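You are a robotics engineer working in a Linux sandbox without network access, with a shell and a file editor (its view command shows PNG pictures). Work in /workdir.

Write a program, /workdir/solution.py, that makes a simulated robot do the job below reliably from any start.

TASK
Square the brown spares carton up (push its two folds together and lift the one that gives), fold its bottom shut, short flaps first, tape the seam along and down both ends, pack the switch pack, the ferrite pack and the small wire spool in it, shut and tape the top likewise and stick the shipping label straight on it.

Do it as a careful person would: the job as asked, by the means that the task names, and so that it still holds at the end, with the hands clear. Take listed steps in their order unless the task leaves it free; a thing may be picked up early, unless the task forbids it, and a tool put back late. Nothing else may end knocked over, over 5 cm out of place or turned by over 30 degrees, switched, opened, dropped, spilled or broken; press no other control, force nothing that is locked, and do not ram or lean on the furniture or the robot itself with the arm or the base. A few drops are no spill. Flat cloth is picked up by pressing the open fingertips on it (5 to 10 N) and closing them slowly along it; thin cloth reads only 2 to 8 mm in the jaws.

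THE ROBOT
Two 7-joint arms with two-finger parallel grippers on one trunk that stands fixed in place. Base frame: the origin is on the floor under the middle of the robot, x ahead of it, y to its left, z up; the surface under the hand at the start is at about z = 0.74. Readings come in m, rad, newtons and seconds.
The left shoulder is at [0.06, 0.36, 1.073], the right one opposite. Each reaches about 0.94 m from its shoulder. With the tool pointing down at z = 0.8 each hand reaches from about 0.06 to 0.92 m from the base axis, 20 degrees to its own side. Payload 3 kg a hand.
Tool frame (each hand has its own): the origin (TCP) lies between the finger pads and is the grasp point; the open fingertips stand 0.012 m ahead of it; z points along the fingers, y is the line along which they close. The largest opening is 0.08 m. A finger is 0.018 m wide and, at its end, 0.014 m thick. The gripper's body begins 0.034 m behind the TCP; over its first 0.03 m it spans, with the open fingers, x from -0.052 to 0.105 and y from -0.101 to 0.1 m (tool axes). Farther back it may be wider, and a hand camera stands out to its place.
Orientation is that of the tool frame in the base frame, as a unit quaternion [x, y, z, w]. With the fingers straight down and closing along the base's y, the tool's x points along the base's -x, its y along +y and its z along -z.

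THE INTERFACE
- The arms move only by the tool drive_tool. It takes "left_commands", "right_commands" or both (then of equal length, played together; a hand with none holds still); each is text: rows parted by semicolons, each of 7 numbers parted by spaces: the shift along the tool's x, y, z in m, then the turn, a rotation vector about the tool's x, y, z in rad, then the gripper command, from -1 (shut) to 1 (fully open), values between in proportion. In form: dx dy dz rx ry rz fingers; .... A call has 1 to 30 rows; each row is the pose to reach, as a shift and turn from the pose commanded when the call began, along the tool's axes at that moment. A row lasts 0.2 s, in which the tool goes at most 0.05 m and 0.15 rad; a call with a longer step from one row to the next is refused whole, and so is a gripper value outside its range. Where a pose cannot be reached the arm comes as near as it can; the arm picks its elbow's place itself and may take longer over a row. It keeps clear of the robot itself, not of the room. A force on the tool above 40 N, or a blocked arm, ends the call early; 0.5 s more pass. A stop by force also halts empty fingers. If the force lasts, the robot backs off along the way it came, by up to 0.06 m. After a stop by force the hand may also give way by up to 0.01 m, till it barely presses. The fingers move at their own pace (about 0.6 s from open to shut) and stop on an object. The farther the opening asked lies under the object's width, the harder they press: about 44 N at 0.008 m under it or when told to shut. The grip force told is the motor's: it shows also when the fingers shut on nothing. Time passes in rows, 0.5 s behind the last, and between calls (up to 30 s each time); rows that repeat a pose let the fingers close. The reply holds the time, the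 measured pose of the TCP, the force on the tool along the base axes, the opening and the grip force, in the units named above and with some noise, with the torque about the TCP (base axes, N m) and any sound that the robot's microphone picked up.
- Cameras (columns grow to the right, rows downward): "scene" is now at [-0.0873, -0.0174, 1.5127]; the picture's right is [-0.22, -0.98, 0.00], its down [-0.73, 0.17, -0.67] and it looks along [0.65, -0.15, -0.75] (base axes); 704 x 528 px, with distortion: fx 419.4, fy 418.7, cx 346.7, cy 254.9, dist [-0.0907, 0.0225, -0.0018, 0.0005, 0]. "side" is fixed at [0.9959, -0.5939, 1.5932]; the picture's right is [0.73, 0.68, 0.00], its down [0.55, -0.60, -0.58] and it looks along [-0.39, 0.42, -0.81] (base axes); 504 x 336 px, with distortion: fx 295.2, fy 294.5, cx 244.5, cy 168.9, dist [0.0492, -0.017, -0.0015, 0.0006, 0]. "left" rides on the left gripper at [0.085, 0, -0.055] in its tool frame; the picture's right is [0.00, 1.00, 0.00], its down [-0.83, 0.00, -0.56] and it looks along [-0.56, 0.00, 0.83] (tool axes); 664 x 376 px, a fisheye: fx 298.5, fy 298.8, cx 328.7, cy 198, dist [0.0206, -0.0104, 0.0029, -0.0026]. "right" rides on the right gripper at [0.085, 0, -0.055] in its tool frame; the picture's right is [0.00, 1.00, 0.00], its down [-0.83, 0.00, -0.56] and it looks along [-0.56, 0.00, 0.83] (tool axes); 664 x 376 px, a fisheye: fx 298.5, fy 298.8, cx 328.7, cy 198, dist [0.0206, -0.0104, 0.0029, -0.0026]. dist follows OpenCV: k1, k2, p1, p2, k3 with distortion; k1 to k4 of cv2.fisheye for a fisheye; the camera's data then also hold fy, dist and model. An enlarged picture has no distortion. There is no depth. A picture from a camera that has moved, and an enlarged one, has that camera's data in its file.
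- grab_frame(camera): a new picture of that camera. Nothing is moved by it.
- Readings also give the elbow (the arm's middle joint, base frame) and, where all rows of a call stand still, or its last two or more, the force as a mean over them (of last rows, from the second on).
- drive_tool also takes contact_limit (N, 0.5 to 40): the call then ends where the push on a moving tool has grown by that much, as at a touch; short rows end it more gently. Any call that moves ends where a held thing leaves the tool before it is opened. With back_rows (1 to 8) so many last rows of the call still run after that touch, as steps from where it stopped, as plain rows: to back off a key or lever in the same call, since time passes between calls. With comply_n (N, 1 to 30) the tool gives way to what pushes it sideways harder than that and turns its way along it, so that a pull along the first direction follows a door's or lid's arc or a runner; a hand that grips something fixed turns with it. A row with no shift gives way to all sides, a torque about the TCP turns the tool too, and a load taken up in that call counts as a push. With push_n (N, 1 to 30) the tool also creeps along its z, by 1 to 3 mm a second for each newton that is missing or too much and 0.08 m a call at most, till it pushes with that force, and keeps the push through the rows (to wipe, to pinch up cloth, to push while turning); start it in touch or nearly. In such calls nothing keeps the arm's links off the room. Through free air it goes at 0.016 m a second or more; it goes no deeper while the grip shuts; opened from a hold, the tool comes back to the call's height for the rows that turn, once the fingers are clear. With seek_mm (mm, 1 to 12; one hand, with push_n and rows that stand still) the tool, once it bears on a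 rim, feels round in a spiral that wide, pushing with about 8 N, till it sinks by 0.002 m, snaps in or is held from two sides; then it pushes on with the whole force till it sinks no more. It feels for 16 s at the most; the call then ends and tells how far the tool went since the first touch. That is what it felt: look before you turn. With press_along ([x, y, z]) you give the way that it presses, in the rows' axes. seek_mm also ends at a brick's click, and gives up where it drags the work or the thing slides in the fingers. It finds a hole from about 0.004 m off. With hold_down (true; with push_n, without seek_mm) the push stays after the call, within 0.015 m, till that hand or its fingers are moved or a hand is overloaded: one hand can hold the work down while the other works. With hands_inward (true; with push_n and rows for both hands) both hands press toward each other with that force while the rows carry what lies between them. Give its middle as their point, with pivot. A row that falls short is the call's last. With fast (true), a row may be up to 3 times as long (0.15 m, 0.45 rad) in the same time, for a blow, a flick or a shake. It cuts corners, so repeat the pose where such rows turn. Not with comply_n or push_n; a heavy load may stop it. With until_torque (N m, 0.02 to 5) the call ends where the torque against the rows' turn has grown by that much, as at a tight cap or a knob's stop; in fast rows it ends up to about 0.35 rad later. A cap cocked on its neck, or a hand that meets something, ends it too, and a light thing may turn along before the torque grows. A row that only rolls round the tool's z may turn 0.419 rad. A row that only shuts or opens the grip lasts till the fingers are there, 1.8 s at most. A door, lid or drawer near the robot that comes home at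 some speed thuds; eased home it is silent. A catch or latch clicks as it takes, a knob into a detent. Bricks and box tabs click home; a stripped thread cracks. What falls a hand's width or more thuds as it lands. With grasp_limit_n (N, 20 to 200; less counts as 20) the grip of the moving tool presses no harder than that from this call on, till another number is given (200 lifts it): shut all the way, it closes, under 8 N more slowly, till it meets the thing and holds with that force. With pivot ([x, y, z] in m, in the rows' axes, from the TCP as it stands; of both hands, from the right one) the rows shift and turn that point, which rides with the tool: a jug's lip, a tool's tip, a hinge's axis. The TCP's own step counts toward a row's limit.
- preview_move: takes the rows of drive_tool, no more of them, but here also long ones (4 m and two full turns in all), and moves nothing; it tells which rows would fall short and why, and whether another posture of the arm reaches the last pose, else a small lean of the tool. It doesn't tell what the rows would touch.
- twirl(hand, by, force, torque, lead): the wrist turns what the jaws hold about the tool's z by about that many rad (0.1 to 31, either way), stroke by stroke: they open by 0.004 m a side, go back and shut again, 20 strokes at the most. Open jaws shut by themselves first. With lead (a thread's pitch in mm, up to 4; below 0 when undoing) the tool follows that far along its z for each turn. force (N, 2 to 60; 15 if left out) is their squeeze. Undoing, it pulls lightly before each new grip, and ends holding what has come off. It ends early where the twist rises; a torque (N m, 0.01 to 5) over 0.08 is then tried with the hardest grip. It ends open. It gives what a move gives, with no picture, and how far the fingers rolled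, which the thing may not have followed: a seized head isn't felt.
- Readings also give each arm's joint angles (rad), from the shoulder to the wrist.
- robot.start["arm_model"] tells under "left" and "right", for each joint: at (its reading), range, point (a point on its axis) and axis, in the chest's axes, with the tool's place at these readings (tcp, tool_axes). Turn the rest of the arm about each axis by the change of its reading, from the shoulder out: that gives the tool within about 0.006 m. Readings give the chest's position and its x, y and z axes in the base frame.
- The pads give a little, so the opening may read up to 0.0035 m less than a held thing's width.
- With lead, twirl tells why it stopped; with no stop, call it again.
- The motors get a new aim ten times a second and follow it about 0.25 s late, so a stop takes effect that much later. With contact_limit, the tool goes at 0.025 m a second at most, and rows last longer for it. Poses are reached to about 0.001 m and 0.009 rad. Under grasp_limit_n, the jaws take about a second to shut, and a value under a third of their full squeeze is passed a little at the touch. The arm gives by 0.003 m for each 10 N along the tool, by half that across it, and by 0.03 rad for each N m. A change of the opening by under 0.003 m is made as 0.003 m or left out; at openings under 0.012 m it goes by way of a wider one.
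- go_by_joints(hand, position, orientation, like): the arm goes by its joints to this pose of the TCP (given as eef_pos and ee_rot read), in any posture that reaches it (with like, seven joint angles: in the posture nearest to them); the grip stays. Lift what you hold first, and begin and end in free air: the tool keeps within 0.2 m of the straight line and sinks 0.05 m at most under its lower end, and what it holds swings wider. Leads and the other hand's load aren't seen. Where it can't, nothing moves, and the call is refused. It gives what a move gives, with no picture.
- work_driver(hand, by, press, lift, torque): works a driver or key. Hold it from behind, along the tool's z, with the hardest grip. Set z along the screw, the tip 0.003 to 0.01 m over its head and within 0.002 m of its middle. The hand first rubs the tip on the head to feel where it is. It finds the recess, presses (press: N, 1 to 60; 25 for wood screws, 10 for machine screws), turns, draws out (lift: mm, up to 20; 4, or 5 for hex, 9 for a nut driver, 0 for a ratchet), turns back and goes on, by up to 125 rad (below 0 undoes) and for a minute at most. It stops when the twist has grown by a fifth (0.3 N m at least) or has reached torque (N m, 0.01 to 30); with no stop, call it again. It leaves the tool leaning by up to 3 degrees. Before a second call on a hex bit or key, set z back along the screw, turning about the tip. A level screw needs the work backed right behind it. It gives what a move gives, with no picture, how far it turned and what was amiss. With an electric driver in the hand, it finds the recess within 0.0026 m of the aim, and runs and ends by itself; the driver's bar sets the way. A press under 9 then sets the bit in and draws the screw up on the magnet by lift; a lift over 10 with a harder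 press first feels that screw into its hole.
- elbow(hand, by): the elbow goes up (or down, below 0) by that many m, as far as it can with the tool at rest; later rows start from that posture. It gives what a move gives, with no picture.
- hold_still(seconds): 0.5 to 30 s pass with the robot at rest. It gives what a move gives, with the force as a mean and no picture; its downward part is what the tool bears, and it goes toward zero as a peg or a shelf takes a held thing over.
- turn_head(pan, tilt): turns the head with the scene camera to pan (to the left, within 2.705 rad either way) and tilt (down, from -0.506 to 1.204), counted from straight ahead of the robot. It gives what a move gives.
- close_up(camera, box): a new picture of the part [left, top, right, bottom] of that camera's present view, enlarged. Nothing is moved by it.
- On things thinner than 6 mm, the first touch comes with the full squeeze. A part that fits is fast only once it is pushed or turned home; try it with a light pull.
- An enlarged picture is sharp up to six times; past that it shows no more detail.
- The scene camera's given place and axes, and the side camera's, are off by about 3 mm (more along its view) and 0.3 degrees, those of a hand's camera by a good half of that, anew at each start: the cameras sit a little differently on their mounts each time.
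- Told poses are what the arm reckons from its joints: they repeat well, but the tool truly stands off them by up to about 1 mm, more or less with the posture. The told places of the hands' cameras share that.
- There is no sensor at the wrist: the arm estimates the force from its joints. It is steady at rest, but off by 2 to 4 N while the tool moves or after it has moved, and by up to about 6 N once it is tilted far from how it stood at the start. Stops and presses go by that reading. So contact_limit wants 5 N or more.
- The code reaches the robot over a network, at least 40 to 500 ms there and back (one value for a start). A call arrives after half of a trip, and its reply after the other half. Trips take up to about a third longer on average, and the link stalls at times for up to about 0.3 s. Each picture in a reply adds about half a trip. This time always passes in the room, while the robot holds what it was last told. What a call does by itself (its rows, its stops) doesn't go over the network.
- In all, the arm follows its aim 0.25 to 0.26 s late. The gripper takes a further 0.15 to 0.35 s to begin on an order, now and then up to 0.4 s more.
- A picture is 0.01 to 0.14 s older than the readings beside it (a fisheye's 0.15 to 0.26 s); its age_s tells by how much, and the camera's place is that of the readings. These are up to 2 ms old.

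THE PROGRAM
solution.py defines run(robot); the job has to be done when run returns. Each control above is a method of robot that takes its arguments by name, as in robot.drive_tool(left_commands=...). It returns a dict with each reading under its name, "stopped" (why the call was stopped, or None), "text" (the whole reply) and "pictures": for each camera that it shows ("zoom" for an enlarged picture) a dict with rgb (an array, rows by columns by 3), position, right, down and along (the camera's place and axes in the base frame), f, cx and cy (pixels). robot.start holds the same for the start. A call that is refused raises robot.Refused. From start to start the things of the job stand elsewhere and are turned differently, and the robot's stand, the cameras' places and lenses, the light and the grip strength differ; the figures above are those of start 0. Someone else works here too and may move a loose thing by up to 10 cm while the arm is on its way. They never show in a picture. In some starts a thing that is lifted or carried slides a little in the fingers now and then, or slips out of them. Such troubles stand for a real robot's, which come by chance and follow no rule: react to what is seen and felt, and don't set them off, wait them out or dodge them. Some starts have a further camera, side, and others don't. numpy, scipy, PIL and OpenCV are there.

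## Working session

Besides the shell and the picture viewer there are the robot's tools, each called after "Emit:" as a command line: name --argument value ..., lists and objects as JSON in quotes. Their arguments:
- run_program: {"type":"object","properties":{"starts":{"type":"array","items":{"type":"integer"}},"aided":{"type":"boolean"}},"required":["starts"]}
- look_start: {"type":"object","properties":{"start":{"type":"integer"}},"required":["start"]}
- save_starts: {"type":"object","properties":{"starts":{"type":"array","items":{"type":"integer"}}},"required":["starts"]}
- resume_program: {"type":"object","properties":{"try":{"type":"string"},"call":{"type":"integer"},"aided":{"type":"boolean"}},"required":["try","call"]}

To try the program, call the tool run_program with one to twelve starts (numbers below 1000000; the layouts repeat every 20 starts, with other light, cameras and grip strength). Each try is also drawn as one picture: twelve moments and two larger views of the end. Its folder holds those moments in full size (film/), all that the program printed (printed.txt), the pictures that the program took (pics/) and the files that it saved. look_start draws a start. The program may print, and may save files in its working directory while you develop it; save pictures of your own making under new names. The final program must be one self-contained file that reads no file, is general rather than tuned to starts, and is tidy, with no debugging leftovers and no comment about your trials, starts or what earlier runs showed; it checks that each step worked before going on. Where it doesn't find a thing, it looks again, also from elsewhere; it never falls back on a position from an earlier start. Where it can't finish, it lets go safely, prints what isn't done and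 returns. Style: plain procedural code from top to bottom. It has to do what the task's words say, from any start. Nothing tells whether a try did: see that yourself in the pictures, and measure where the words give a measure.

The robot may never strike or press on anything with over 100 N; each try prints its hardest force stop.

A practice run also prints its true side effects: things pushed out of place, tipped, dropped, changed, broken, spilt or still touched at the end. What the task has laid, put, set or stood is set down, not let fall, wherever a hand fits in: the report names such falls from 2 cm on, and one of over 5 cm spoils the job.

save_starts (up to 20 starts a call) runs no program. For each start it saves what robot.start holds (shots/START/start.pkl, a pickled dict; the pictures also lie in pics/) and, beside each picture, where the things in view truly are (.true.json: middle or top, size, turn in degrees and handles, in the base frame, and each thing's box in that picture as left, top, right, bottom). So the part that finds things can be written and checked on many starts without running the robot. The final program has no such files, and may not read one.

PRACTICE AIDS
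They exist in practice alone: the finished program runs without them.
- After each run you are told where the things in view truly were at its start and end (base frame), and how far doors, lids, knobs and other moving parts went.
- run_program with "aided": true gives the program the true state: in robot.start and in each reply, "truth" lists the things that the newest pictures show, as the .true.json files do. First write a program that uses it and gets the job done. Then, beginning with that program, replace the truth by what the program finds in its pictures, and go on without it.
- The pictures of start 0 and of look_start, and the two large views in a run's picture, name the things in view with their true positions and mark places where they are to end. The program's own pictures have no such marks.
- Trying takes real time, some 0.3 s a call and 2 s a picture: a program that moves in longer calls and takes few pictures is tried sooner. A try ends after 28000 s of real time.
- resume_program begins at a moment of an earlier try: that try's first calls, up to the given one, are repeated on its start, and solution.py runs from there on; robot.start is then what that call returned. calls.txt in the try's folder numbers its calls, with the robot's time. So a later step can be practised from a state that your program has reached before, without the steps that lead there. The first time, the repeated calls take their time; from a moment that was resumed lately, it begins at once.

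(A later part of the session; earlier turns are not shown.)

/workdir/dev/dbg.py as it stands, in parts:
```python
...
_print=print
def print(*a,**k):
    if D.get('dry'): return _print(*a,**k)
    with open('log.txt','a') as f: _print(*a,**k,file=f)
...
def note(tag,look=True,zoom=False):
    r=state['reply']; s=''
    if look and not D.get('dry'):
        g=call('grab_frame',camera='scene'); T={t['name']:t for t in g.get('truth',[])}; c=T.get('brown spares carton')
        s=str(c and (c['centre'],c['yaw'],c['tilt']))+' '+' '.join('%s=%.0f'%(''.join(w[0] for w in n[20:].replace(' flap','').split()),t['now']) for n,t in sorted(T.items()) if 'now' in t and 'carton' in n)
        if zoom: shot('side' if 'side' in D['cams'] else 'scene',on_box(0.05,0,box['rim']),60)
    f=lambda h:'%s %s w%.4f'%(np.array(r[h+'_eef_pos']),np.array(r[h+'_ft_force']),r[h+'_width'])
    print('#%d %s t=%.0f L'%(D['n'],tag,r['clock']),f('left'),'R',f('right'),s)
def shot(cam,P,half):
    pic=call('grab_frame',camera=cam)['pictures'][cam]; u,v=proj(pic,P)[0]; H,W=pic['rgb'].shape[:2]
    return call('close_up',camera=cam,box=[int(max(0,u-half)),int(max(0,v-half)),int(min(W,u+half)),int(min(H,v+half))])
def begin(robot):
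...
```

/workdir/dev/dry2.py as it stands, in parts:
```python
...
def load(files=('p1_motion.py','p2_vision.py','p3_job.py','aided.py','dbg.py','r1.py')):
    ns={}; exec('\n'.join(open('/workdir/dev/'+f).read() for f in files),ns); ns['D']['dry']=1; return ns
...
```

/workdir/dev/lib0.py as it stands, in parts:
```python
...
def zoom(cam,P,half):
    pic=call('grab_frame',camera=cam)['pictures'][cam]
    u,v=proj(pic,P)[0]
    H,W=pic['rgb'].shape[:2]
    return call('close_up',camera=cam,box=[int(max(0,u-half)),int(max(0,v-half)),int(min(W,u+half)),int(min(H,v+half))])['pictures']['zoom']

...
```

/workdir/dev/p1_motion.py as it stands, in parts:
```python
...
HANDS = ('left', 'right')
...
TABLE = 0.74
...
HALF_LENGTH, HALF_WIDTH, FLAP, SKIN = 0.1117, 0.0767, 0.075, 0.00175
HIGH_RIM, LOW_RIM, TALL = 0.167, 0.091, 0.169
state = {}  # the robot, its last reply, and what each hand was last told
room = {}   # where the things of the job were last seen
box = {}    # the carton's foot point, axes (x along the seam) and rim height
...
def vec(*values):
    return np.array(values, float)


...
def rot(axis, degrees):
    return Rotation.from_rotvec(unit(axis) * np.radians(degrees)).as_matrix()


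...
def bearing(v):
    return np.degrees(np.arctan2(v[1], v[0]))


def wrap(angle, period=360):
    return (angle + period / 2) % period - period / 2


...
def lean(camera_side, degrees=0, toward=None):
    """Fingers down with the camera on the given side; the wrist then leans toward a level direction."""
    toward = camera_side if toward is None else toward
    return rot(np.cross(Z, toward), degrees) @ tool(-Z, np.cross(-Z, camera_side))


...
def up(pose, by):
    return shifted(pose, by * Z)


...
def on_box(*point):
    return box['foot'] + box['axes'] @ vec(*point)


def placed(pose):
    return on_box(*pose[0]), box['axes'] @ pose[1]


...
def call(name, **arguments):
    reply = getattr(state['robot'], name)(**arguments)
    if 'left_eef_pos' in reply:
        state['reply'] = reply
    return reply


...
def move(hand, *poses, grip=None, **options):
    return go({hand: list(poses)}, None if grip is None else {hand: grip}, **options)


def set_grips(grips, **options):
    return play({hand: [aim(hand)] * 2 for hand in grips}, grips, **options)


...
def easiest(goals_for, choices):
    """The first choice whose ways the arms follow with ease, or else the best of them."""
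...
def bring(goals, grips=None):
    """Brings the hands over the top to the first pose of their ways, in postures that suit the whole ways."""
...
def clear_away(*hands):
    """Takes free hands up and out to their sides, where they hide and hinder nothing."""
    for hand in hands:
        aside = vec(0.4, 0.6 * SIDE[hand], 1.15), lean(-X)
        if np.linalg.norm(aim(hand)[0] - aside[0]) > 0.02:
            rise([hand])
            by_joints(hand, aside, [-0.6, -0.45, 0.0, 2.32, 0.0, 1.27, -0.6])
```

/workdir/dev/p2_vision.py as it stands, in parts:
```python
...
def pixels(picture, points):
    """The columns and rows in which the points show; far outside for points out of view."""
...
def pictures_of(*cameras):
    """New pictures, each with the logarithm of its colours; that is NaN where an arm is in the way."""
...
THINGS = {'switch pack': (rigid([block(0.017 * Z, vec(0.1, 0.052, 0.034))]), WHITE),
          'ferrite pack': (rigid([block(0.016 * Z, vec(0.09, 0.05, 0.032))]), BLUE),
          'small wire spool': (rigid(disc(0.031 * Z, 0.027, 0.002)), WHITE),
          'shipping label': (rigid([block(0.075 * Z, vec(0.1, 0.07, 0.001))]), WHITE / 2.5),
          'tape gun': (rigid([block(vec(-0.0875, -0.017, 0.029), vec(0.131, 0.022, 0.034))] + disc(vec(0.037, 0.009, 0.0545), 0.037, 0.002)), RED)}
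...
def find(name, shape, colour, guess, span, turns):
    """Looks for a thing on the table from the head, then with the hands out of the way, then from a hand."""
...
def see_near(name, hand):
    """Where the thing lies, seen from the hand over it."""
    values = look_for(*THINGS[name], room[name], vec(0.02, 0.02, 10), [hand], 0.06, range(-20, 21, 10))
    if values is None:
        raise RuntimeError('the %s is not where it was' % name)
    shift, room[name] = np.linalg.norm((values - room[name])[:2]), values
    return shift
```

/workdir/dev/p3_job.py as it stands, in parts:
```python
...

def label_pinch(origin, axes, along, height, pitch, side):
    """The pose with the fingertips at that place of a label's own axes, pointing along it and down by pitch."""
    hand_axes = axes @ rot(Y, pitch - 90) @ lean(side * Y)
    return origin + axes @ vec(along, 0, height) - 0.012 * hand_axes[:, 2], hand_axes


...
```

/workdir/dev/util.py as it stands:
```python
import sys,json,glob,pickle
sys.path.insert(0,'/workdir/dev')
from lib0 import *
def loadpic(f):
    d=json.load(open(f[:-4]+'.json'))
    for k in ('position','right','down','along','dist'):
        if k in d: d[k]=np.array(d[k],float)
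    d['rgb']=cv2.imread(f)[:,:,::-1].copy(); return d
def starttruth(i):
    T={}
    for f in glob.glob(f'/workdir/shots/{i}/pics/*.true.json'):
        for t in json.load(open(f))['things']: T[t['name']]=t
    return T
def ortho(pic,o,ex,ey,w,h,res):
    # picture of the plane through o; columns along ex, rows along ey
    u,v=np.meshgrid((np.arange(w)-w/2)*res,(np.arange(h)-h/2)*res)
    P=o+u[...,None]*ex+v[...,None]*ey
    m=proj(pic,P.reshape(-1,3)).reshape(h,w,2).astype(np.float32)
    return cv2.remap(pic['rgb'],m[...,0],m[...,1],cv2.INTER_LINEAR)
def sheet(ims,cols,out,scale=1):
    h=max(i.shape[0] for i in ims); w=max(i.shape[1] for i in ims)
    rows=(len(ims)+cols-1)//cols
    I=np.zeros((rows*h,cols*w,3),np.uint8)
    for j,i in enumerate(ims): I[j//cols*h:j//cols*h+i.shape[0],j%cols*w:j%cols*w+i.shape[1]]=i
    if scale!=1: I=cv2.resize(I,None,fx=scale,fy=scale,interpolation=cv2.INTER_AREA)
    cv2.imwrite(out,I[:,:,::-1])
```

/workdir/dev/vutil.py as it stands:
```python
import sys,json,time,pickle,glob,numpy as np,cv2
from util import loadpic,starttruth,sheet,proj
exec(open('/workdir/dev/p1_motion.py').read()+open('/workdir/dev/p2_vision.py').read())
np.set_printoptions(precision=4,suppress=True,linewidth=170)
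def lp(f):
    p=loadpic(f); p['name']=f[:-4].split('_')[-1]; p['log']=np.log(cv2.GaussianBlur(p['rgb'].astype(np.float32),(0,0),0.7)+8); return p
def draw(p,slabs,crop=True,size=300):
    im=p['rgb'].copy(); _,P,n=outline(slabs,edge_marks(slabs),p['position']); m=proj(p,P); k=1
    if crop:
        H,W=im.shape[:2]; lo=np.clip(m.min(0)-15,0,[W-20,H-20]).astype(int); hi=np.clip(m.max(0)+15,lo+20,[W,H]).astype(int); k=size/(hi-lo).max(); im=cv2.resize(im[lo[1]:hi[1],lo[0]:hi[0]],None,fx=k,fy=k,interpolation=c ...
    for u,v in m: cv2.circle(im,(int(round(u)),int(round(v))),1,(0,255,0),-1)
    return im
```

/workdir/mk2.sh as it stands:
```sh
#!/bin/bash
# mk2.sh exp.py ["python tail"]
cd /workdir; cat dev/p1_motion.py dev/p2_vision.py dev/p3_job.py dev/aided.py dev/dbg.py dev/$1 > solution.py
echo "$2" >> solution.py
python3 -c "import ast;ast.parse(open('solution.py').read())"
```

```bash
cd /workdir && python3 - <<'E'
p='dev/p3_job.py'; s=open(p).read()
old=s[s.index("def label_pinch("):]
new='''def label_pinch(origin, axes, along, height, pitch):
    """The pose with the fingertips at that place of a label's own axes, pointing along it and down by pitch."""
    hand_axes = axes @ rot(Y, pitch - 90) @ lean(Y, state['label lean'])
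    return origin + axes @ vec(along, 0, height) - 0.012 * hand_axes[:, 2], hand_axes


def on_feeder(*values):
    x, y, turn = room['shipping label']
    return label_pinch(vec(x, y, TABLE + 0.075), rot(Z, turn), *values)


def on_carton(*values):
    return label_pinch(on_box(0, 0.037, LOW_RIM + SKIN), box['axes'], *values)


def take_label():
    def way(leaning):
        state['label lean'] = leaning
        return {'left': [on_feeder(-0.06, 0.12, 50), on_feeder(-0.06, 0.009, 38), on_feeder(-0.033, 0.009, 38),
                         on_feeder(-0.024, 0.04, 45), on_feeder(-0.024, 0.14, 55), on_carton(-0.01, 0.12, 60),
                         on_carton(-0.02, 0.02, 60), on_carton(-0.07, 0.07, 60)]}

    clear_away(*HANDS)
    x, y = room['start']
    room['shipping label'] = find('shipping label', *THINGS['shipping label'], vec(x + 0.1, y + 0.33, 0), 0.2, range(-45, 46, 15))
    leaning, = easiest(way, [(0,), (-20,), (20,)])
    bring(way(leaning), {'left': 0})
    see_near('shipping label', 'left')
    poses = way(leaning)['left']
    move('left', up(poses[1], 0.04), poses[1], step=0.03)
    move('left', poses[2], step=0.01)
    set_grips({'left': -1}, grasp_limit_n=20)
    note('label pinched')
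    move('left', poses[3], up(poses[3], 0.03), step=0.008)
    move('left', *poses[4:6], step=0.03)
    note('label over carton')
'''
s=s.replace(old,new); open(p,'w').write(s)
E
cat > dev/x3.py <<'E'

def run(robot):
    begin(robot)
    try:
        clear_away(*HANDS); shot('scene',on_box(0,0,0.05),55); shot('side',on_box(0,0,0.05),45)
        for s in (-1,1):
            bring({'right':[placed((vec(s*0.13,0,0.15),lean(s*X,15)))]},{'right':1}); pictures_of('right')
        take_label()
        def look(tag):
            note(tag,False); P=on_box(0,0.037,0.11); shot('side',P,28); t=call('grab_frame',camera='side')['truth']; t=[a for a in t if a['name']=='shipping label']
            if t: print('   ',(vec(*t[0]['centre'])-box['foot'])@box['axes'],wrap(t[0]['yaw']+90-bearing(box['axes'][:,0]),180),t[0]['tilt'],t[0]['foot_top_z'])
        look('over')
        move('left',on_carton(0.008,0.08,60),step=0.015); move('left',on_carton(0.008,0.072,60),step=0.004); look('touch')
        move('left',on_carton(-0.006,0.055,60),on_carton(-0.018,0.036,58),step=0.005); look('half')
        move('left',on_carton(-0.022,0.024,55),step=0.005); look('down')
        set_grips({'left':-0.5}); look('open')
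        move('left',on_carton(-0.05,0.03,55),step=0.005); look('back')
        move('left',on_carton(-0.07,0.08,55),step=0.01); look('away')
    except Exception as e:
        import traceback; print(traceback.format_exc()[-700:]); _print('FAILED',repr(e)[:200]); note('fail')
E
./mk2.sh x3.py "RESUME=('063_start36',366)"
```

```text
(no output)
```

Emit:
resume_program --try "063_start36" --call 366 --aided true

```text
start 36: the program ran to its end; ended at 709 s after 58 calls; force stops 1, the hardest at 40 N; side effects: none; picture: runs/064_start36/film.png
truly, at the start (base frame, m): brown spares carton middle [0.479, -0.062, 0.742], turned -93.0 degrees; switch pack middle [0.417, 0.214, 0.757], turned -89.0 degrees; brown spares carton inside top [0.44, -0.059, 0.818], turned -93.0 degrees; ferrite pack middle [0.513, 0.177, 0.756], turned -108.0 degrees; small wire spool middle [0.454, 0.323, 0.756], turned 88.0 degrees; shipping label middle [0.605, 0.289, 0.815], turned -95.0 degrees; brown spares carton back wall middle [0.472, -0.211, 0.751], turned to 178.0 degrees (shut 90.0, open 0.0); brown spares carton back top flap middle [0.555, -0.216, 0.751], turned to 0.0 degrees (shut 90.0, open 0.0); brown spares carton front top flap middle [0.563, -0.066, 0.742], turned to 0.0 degrees (shut 90.0, open 0.0); brown spares carton left wall middle [0.481, -0.026, 0.748], turned to 2.0 degrees (shut 90.0, open 0.0); brown spares carton left top flap middle [0.561, -0.031, 0.748], turned to 0.0 degrees (shut 90.0, open 0.0); brown spares carton back bottom flap middle [0.388, -0.207, 0.751], turned to 0.0 degrees (shut 90.0, open 0.0); brown spares carton front bottom flap middle [0.396, -0.057, 0.742], turned to 0.0 degrees (shut 90.0, open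 0.0); brown spares carton left bottom flap middle [0.401, -0.022, 0.748], turned to 0.0 degrees (shut 90.0, open 0.0); label feeder middle [0.638, 0.286, 0.777], turned -95.0 degrees; red tape gun middle [0.55, -0.449, 0.769], turned 13.0 degrees
truly, at the end (base frame, m): brown spares carton middle [0.558, -0.188, 0.787], turned -155.0 degrees; shipping label middle [0.512, -0.081, 0.835], turned -65.0 degrees; brown spares carton right top flap middle [0.455, -0.15, 0.829], turned to 89.9 degrees (shut 90.0, open 0.0); brown spares carton back top flap middle [0.503, -0.087, 0.833], turned to 90.2 degrees (shut 90.0, open 0.0); brown spares carton front top flap middle [0.542, -0.154, 0.833], turned to 90.2 degrees (shut 90.0, open 0.0); brown spares carton right wall middle [0.421, -0.168, 0.787], turned to 87.5 degrees (shut 90.0, open 0.0); brown spares carton back wall middle [0.487, -0.052, 0.787], turned to 92.5 degrees (shut 90.0, open 0.0); brown spares carton left wall middle [0.624, -0.072, 0.787], turned to 87.5 degrees (shut 90.0, open 0.0); red tape gun middle [0.549, -0.45, 0.769], turned 14.0 degrees; carton leaflet middle [0.881, -0.137, 0.873], turned -86.0 degrees
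truly, parts that move: brown spares carton back wall turns from 90 (shut) to 0 (open) degrees: 178 at the start, 45 to 178 on the way, 92.5 at the end; brown spares carton back top flap turns from 90 (shut) to 0 (open) degrees: 0 at the start, -104.4 to 90.3 on the way, 90.2 at the end; brown spares carton front top flap turns from 90 (shut) to 0 (open) degrees: 0 at the start, -107.5 to 90.3 on the way, 90.2 at the end; brown spares carton left wall turns from 90 (shut) to 0 (open) degrees: 2 at the start, 2 to 135 on the way, 87.5 at the end; brown spares carton left top flap turns from 90 (shut) to 0 (open) degrees: 0 at the start, -1.4 to 94 on the way, 89.9 at the end; brown spares carton back bottom flap turns from 90 (shut) to 0 (open) degrees: 0 at the start, -102.7 to 90.3 on the way, 90 at the end; brown spares carton front bottom flap turns from 90 (shut) to 0 (open) degrees: 0 at the start, -103.9 to 90.3 on the way, 90 at the end; brown spares carton left bottom flap turns from 90 (shut) to 0 (open) degrees: 0 at the start, 0 to 90.3 on the way, 89.7 at the end
```

```bash
cd /workdir && cut -c1-170 runs/064_start36/log.txt; ls runs/064_start36/pics | grep png | tr '\n' ' '; cd dev; python3 - <<'E'
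import cv2,numpy as np,glob
d='/workdir/runs/064_start36/pics/'
z=sorted(glob.glob(d+'*zoom.png')); r=sorted(glob.glob(d+'*right.png'))[-2:]
f=lambda fs,h:np.hstack([cv2.resize(i,(int(i.shape[1]*h/i.shape[0]),h)) for i in map(cv2.imread,fs)])
rows=[f(z[:2],420),f(r,340),f(z[2:6],290),f(z[6:],290)]
w=max(r.shape[1] for r in rows); cv2.imwrite('/workdir/pics/a.png',np.vstack([np.pad(r,((0,0),(0,w-r.shape[1]),(0,0))) for r in rows]))
E
```

```text
  see#385 shipping label s q0.80 (0.596 0.287) -4 ERR -8.6 -2.3 0.8
  plan? take_label 1.86 
  plan? take_label 0.13 
  see#389 shipping label l q0.95 (0.603 0.291) -5 ERR -1.7 1.5 -0.2
#393 label pinched t=688 L [0.5631 0.2902 0.8341] [ 5.6 -0.5  7.3] w0.0004 R [ 0.3999 -0.6     1.1503] [-2.  -0.6  0.9] w0.0799 ([0.558, -0.188, 0.787], -155.0, 90) bt=90
#396 label over carton t=695 L [ 0.493  -0.0933  0.9623] [ 0.2  0.8 -0.4] w0.0004 R [ 0.3998 -0.6001  1.1503] [-0.8 -0.3  0.5] w0.0799 ([0.558, -0.188, 0.787], -155.0, 90
#396 over t=695 L [ 0.493  -0.0933  0.9623] [ 0.2  0.8 -0.4] w0.0004 R [ 0.3998 -0.6001  1.1503] [-0.8 -0.3  0.5] w0.0799 
    [0.005  0.0358 0.18  ] -0.2595939719450797 65 [0.875, 0.965]
#401 touch t=698 L [ 0.5099 -0.086   0.9143] [ 0.4 -0.1 -1.2] w0.0004 R [ 0.4    -0.5999  1.1503] [-1.  -0.1  0.6] w0.0799 
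    [0.0296 0.0363 0.136 ] -0.2595939719450797 55 [0.835, 0.917]
#405 half t=701 L [ 0.4863 -0.0975  0.8786] [ 0.6  0.2 -1.1] w0.0004 R [ 0.4    -0.5999  1.1503] [-0.8  0.3  0.7] w0.0799 
    [0.0148 0.0355 0.118 ] -0.2595939719450797 25 [0.835, 0.881]
#409 down t=703 L [ 0.4821 -0.0987  0.8653] [ 2.   0.3 -0.6] w0.0004 R [ 0.4    -0.5998  1.1503] [-0.7 -0.4  0.2] w0.0799 
    [0.013  0.0364 0.112 ] -0.2595939719450797 10 [0.835, 0.869]
#413 open t=704 L [ 0.4821 -0.0986  0.8661] [ 0.7 -1.  -0.4] w0.0204 R [ 0.4    -0.5999  1.1503] [-0.7 -0.3  0.3] w0.0799 
    [0.0086 0.0363 0.109 ] -0.2595939719450797 18 [0.835, 0.863]
#417 back t=707 L [ 0.457  -0.1105  0.8714] [ 3.1  1.2 -1.6] w0.0204 R [ 0.4    -0.5999  1.1503] [-0.6 -0.7  0.4] w0.0799 
    [0.0063 0.0362 0.095 ] -0.2595939719450797 0 [0.835, 0.835]
#421 away t=709 L [ 0.4382 -0.1196  0.9223] [ 0.5  0.7 -0.8] w0.0204 R [ 0.3998 -0.6     1.1503] [-0.9 -0.3  0.3] w0.0799 
    [0.0063 0.0362 0.095 ] -0.2595939719450797 0 [0.835, 0.835]
415_scene.png 420_scene.png 421_zoom.png 422_side.png 423_zoom.png 427_right.png 431_right.png 434_scene.png 438_left.png 442_scene.png 445_scene.png 446_side.png 447_zoom.png 448_side.png 451_side.png 452_zoom.png 453_side.png 455_side.png 456_zoom.png 457_side.png 459_side.png 460_zoom.png 461_side.png 463_side.png 464_zoom.png 465_side.png 467_side.png 468_zoom.png 469_side.png 471_side.png 472_zoom.png 473_side.png 
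```

View /workdir/pics/a.png

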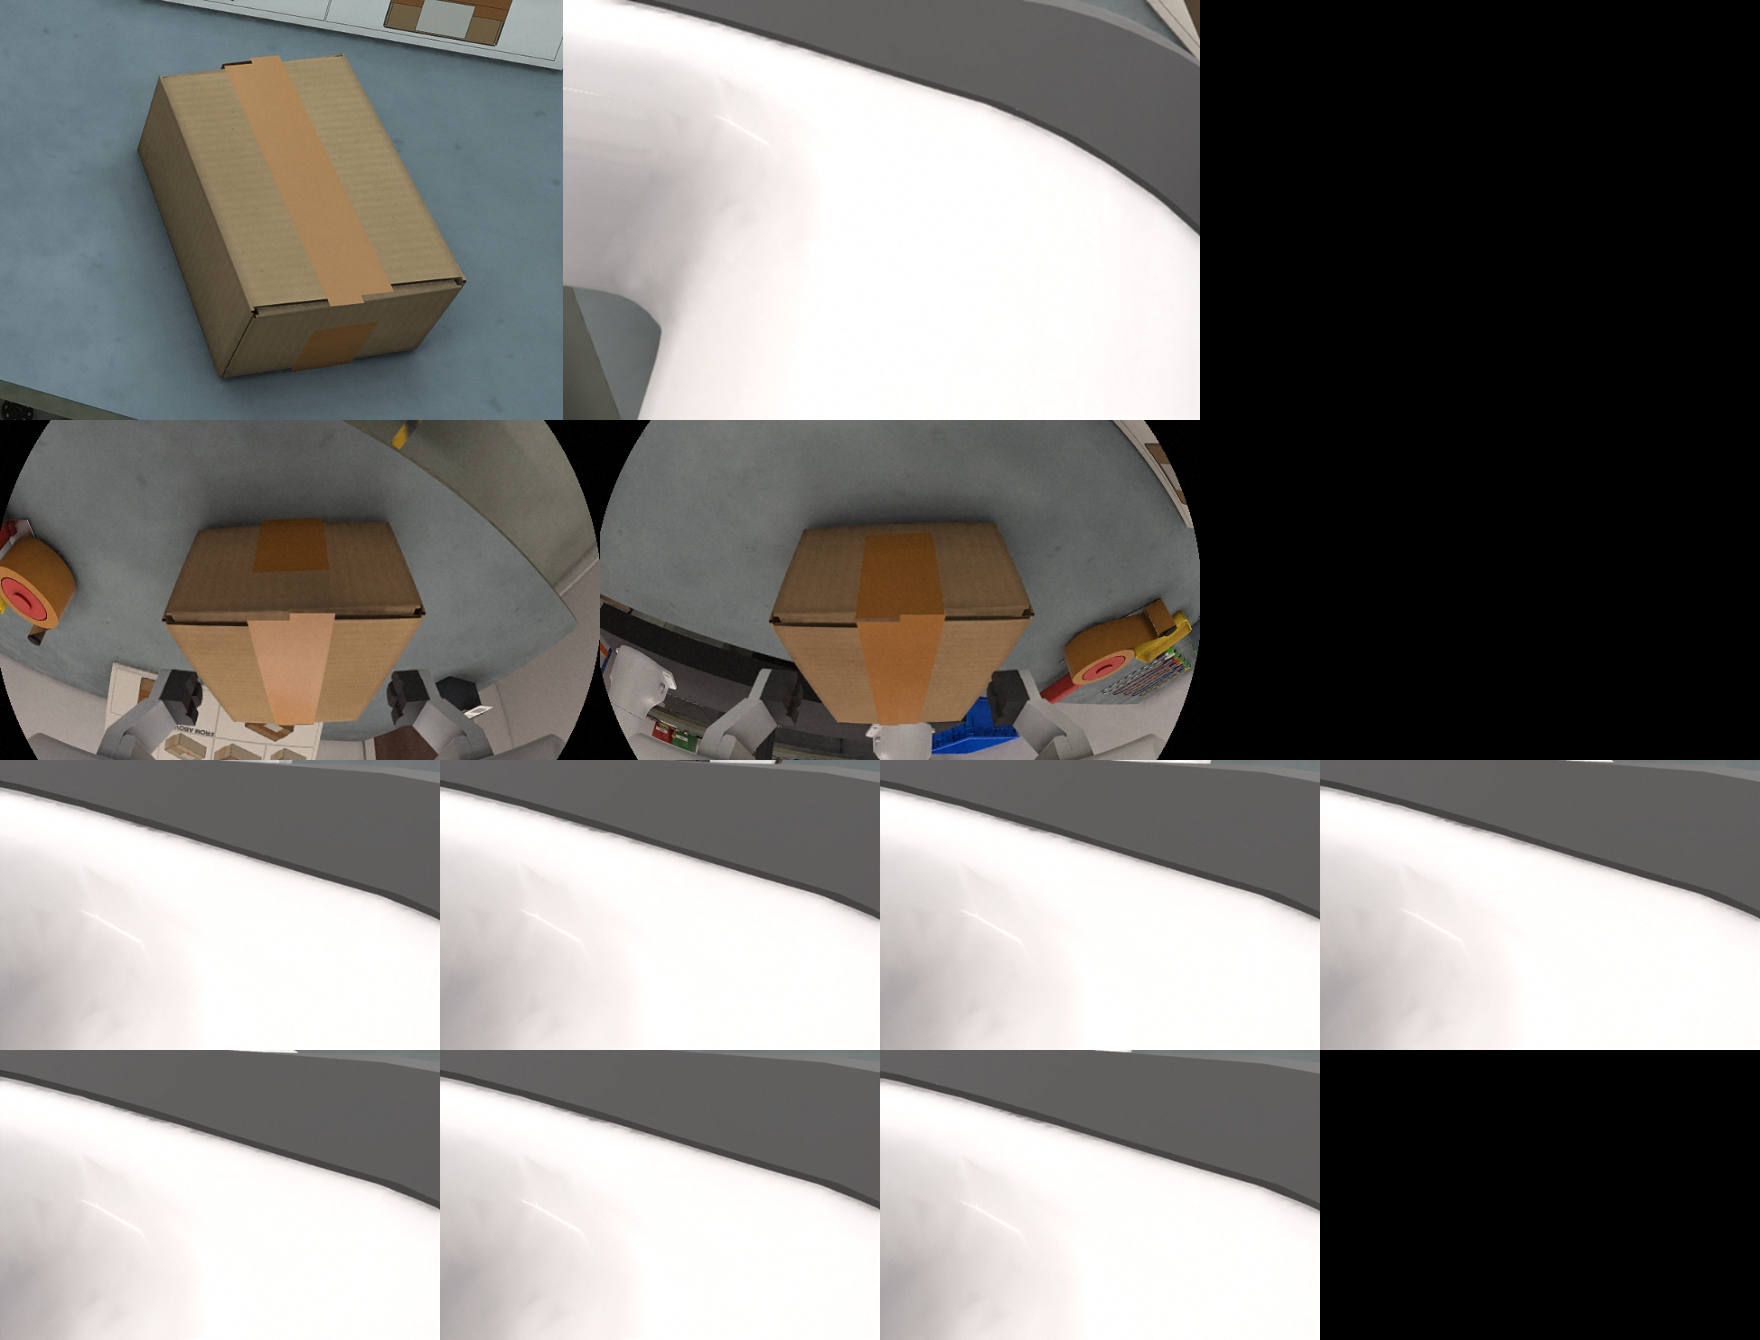

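```bash
cd /workdir/dev && cat > rect.py <<'E'
from vutil import *
def wall(p,foot,yaw,s,top=0.1):
    A=rot(Z,yaw); v,z=np.meshgrid(np.arange(-0.09,0.09,0.0005),np.arange(top,top-0.11,-0.0005))
    P=np.stack([np.full_like(v,s*0.1135),v*s,z],-1)@A.T+foot; m=pixels(p,P); im=cv2.remap(p['rgb'],m[0],m[1],cv2.INTER_CUBIC)
    im=np.clip(im*(150/im[40:180,60:300].mean()),0,255).astype(np.uint8)
    for k in range(0,220,20): im[k,:8]=255
    return im
if __name__=='__main__':
    d='/workdir/runs/064_start36/pics/'; foot=vec(0.5225,-0.120,0.74)
    cv2.imwrite('/workdir/pics/a.png',np.hstack([wall(lp(d+'427_right.png'),foot,25,-1),wall(lp(d+'431_right.png'),foot,25,1)])[:,:,::-1])
E
python3 rect.py; cd ..; grep -n "heard\|rip\|snap" runs/04[4589]_start16/printed.txt | cut -c1-200 | head -20; sed -n '/def lay_tape/,/^def put_gun/p' dev/p3_job.py
```

```text
runs/044_start16/printed.txt:11:   >> ['heard: rip']
runs/045_start16/printed.txt:5:   >> ['heard: rip']
runs/045_start16/printed.txt:11:   >> ['heard: rip, rip, rip']
runs/045_start16/printed.txt:14:   >> ['right hand out of reach, approached as far as the arm can: row 27 (row 27: joint 4 at its end (1 is at the shoulder); short by 0.004 m and 0.0 rad)', 'heard: ri
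runs/045_start16/printed.txt:18:   q right [-2.14, 0.901, 2.485, 3.033, 1.573, 0.843, 0.234] torque [-0.27, 0.13, 0.19] gripF 26.3
runs/048_start16/printed.txt:4:   >> ['heard: rip']
runs/049_start16/printed.txt:2:   >> ['heard: rip']
runs/049_start16/printed.txt:9:   >> ['heard: snap']
def lay_tape():
    """Sticks the tape on the far end wall, rolls it along the seam, presses it on the near wall and cuts it."""
    top, low = SKIN + 0.012, -0.05
    move('right', gun_at(END + 0.015, 0.02, -15))
    gap = feel_in(lambda g: gun_at(END + g, low, -15), box['axes'][:, 0], 5)
    move('right', gun_at(END + gap, -0.01, -15), gun_at(END + gap, top + 0.01, -15), gun_at(0.1, top + 0.014, -10), step=0.008)
    note('far wall', zoom=True)
    top += feel_in(lambda g: gun_at(0.1, top + g, -10), Z, 8)
    move('left', up(aim('left'), 0.015), step=0.008)
    move('left', holder(-0.04, 0.06, 0.015), holder(-0.04, 0.06, 0.002), step=0.015)
    bear_down('left', 9)
    move('right', gun_at(0, top, 0), gun_at(-0.095, top, 30), step=0.008)
    note('along', zoom=True)
    move('right', gun_at(-0.108, top, 35), gun_at(-END - 0.004, 0.017, 45), gun_at(-END - 0.01, 0, 55), gun_at(-END - 0.01, low, 55), step=0.008)
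    gap = feel_in(lambda g: gun_at(-END - g, low, 55), -box['axes'][:, 0], 4)
    state['heard'] = ''
    for tilt in (46, 42, 38, 34, 30):
        move('right', gun_at(-END - gap - 0.002, low, tilt), step=0.005)
        note('cut %d' % tilt, False)
        if 'snap' in state['heard']:
            break
    move('right', gun_at(-END - 0.03, low, tilt), step=0.008)
    move('right', gun_at(-END - 0.03, 0.04, 30), step=0.02)
    note('taped', zoom=True)


def put_gun_back():
```

View /workdir/pics/a.png

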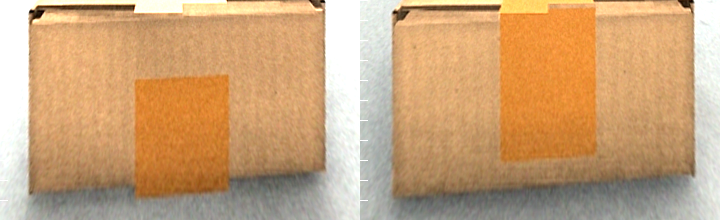

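```bash
cd /workdir/dev && cat > t17.py <<'E'
from rect import *
ims=[]
for run in ('063_start36','063_start21','063_start32'):
    L=pickle.load(open(f'/workdir/runs/{run}/looks.pkl','rb'))
    l=[l for l in L if l['name']=='standing_carton' and l['rim']>0.1][-1]; 
    fl=[f for f in sorted(glob.glob(f'/workdir/runs/{run}/pics/*left.json')) if np.allclose(json.load(open(f))['position'],l['pos'][0],atol=1e-4)][-1]; k=int(fl.split('/')[-1][:3])
    p=lp(f'/workdir/runs/{run}/pics/%03d_scene.png'%(k+2)); v=l['values']; c=pixels(p,vec(v[0],v[1],0.86)[None])[:,0].astype(int)
    ims.append(cv2.resize(p['rgb'][c[1]-60:c[1]+60,c[0]-60:c[0]+60],None,fx=3.3,fy=3.3,interpolation=cv2.INTER_CUBIC))
print(sorted(x.split('/')[-1] for x in glob.glob('/workdir/runs/049_start16/pics/*png')))
print(sorted(x.split('/')[-1] for x in glob.glob('/workdir/runs/050_start16/pics/*png')))
cv2.imwrite('/workdir/pics/a.png',np.hstack(ims)[:,:,::-1])
E
python3 t17.py; cat ../runs/049_start16/printed.txt | cut -c1-220; cat e30.py e31.py | head -40
```

```text
['199_scene.png', '202_right.png', '204_right.png', '206_right.png', '208_right.png', '209_scene.png', '210_zoom.png', '212_right.png', '214_right.png', '216_right.png', '218_right.png', '220_right.png', '223_right.png', '224_scene.png', '225_zoom.png', '226_scene.png', '228_right.png', '230_right.png', '231_scene.png', '232_zoom.png']
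['235_zoom.png', '236_right.png', '238_scene.png', '243_scene.png', '247_scene.png', '249_scene.png', '251_scene.png', '253_scene.png']
#162 0.001 F [-1.4 -0.4 -1.7] w 0.022 nominal roller [-0.0155  0.0003 -0.0467] gun off [0.0025 0.0004 0.0001] 90 [ 2.5828 -0.0208  0.0003  0.0004]
   >> ['heard: rip']
#164 -0.001 F [-2.4 -1.6 -0.1] w 0.022 nominal roller [-0.0141 -0.0001 -0.0473] gun off [0.0017 0.0003 0.0004] 90 [ 2.6151 -0.0207  0.0003  0.0006]
#166 -0.003 F [-2.6 -0.2 -1.5] w 0.022 nominal roller [-0.0128 -0.0003 -0.0477] gun off [ 0.0022  0.0004 -0.0003] 90 [ 2.3468 -0.0208  0.0005  0.0009]
#168 -0.005 F [-4.4  0.8 -0.5] w 0.022 nominal roller [-0.0116 -0.     -0.0477] gun off [ 0.0017 -0.0004  0.0004] 90 [ 2.1901 -0.0208  0.0004  0.0011]
#172 54 F [ 0.2 -1.3 -2. ] w 0.022 nominal roller [-0.0112 -0.0003 -0.0462] gun off [ 0.0016 -0.0004 -0.0001] 90 [ 1.8829 -0.0211  0.0005  0.0012]
#174 48 F [-0.6 -1.9 -2. ] w 0.022 nominal roller [-0.0115 -0.0006 -0.046 ] gun off [ 0.0014 -0.0005 -0.0004] 90 [ 1.6015 -0.0215  0.0004  0.0011]
#176 44 F [ 0.8 -0.8 -2.9] w 0.022 nominal roller [-0.0113 -0.0003 -0.0461] gun off [ 0.0013 -0.0004 -0.0002] 90 [ 1.0376 -0.0221  0.0003  0.0012]
   >> ['heard: snap']
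#178 40 F [-1.4 -1.7 -0.6] w 0.022 nominal roller [-0.0119 -0.0008 -0.0464] gun off [ 0.0009 -0.0003  0.0001] 90 [ 0.2321 -0.0231  0.0004  0.0011]
#180 36 F [-2.   0.2 -1.9] w 0.022 nominal roller [-0.0135 -0.0004 -0.0463] gun off [ 0.0018 -0.0004 -0.0004] 90 [-0.3967 -0.0238  0.0004  0.0013]
#182 32 F [-3.  -0.8 -0.5] w 0.0223 nominal roller [-0.0132 -0.0003 -0.0468] gun off [ 0.0012 -0.001  -0.0005] 90 [-0.9256 -0.0244  0.0004  0.0019]
  look#185  ([0.632, -0.186, 0.861], 1.0, 90) bb=90 bt=1 bw=92 fb=90 lb=90 lt=-1 lw=88 rb=90 rw=88
#187 off F [ 2.  -1.3 -2.7] w 0.0223 nominal roller [-0.0428 -0.0001 -0.0456] gun off [ 0.0012 -0.0006 -0.0003] 90 [-0.3545 -0.0238  0.0001  0.002 ]
#189 off F [ 1.3  0.5 -2.2] w 0.0223 nominal roller [-0.0622 -0.0502 -0.0249] gun off [ 0.0005 -0.0007 -0.001 ] 90 [-1.0229 -0.0245  0.0001  0.0018]
def run(robot):
    begin(robot); rim=G['rim']
    top=rim+0.00175+0.012; d=V(0.11,0,0)
    update(); show()
    mv('right',*gunpose(V(-0.095,0,top-0.003),30),step=0.008); show()
    xw=L+0.00175+0.012; b=60
    go({'right':[gunpose(V(-0.11,0,top-0.003),40),gunpose(V(-xw-0.002,0,top+0.002),50),gunpose(V(-xw-0.006,0,rim),b),gunpose(V(-xw-0.004,0,rim-0.012),b)]},step=0.008); show(); joints('right')
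    f0=force('right'); zoom('scene',W(-L,0,rim),60)
    for d in (0.002,0,-0.002,-0.004,-0.006,-0.008):
        mv('right',*gunpose(V(-xw-d,0,rim-0.012),b),step=0.005); show(d)
        if force('right')[0]-f0[0]<-5: break
    mv('right',*gunpose(V(-xw-d,0,rim-0.05),b),step=0.008); show(); zoom('scene',W(-L,0,rim),60); look()
    for b in (50,44,40,36,32,28):
        mv('right',*gunpose(V(-xw-d,0,rim-0.05),b),step=0.008); show(b)
    zoom('scene',W(-L,0,rim),60); look()
    mv('right',*gunpose(V(-xw-0.03,0,rim-0.05),b),step=0.008); show(); zoom('scene',W(-L,0,rim),60); in_hand()
def gt(tag):
    r=call('grab_frame',camera='right'); t=truth(r).get('red tape gun'); m=handle_tilt(r['pictures']['right'])
    p,R=pose('right'); Rg=R@G['RT'].T; rol=G['B'].T@(p+Rg@(ROLLER-G['PT'])-G['c'])
    print('#%d'%S['n'],tag,'F',force('right'),'w',S['r']['right_width'],'nominal roller',(rol-V(-L-0.00175,0,G['rim'])).round(4),'gun off',t and (V(*t['centre'])-(p-Rg@G['PT'])).round(4),t and t['tilt'],m)
def run(robot):
    begin(robot); rim=G['rim']
    top=rim+0.00175+0.012; d=V(0.06,0,0)
    go({h:(cmd(h)[0]+d,None) for h in HANDS},step=0.015); mv('left',cmd('left')[0]+V(-0.002,0,-0.002),step=0.005); update(); show()
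    mv('right',*gunpose(V(-0.095,0,top-0.004),30),step=0.008); gt('top')
    xw=L+0.00175+0.012; b=60
    go({'right':[gunpose(V(-0.11,0,top-0.004),40),gunpose(V(-xw-0.002,0,top+0.002),50),gunpose(V(-xw-0.008,0,rim),b)]},step=0.008); gt('round')
    for z in (-0.01,-0.02,-0.03,-0.04):
        mv('right',*gunpose(V(-xw-0.008,0,rim+z),b),step=0.005); gt(z)
        if force('right')[2]>10: break
    zoom('side',W(-L,0,rim),50); zoom('scene',W(-L,0,rim),50); look()
```

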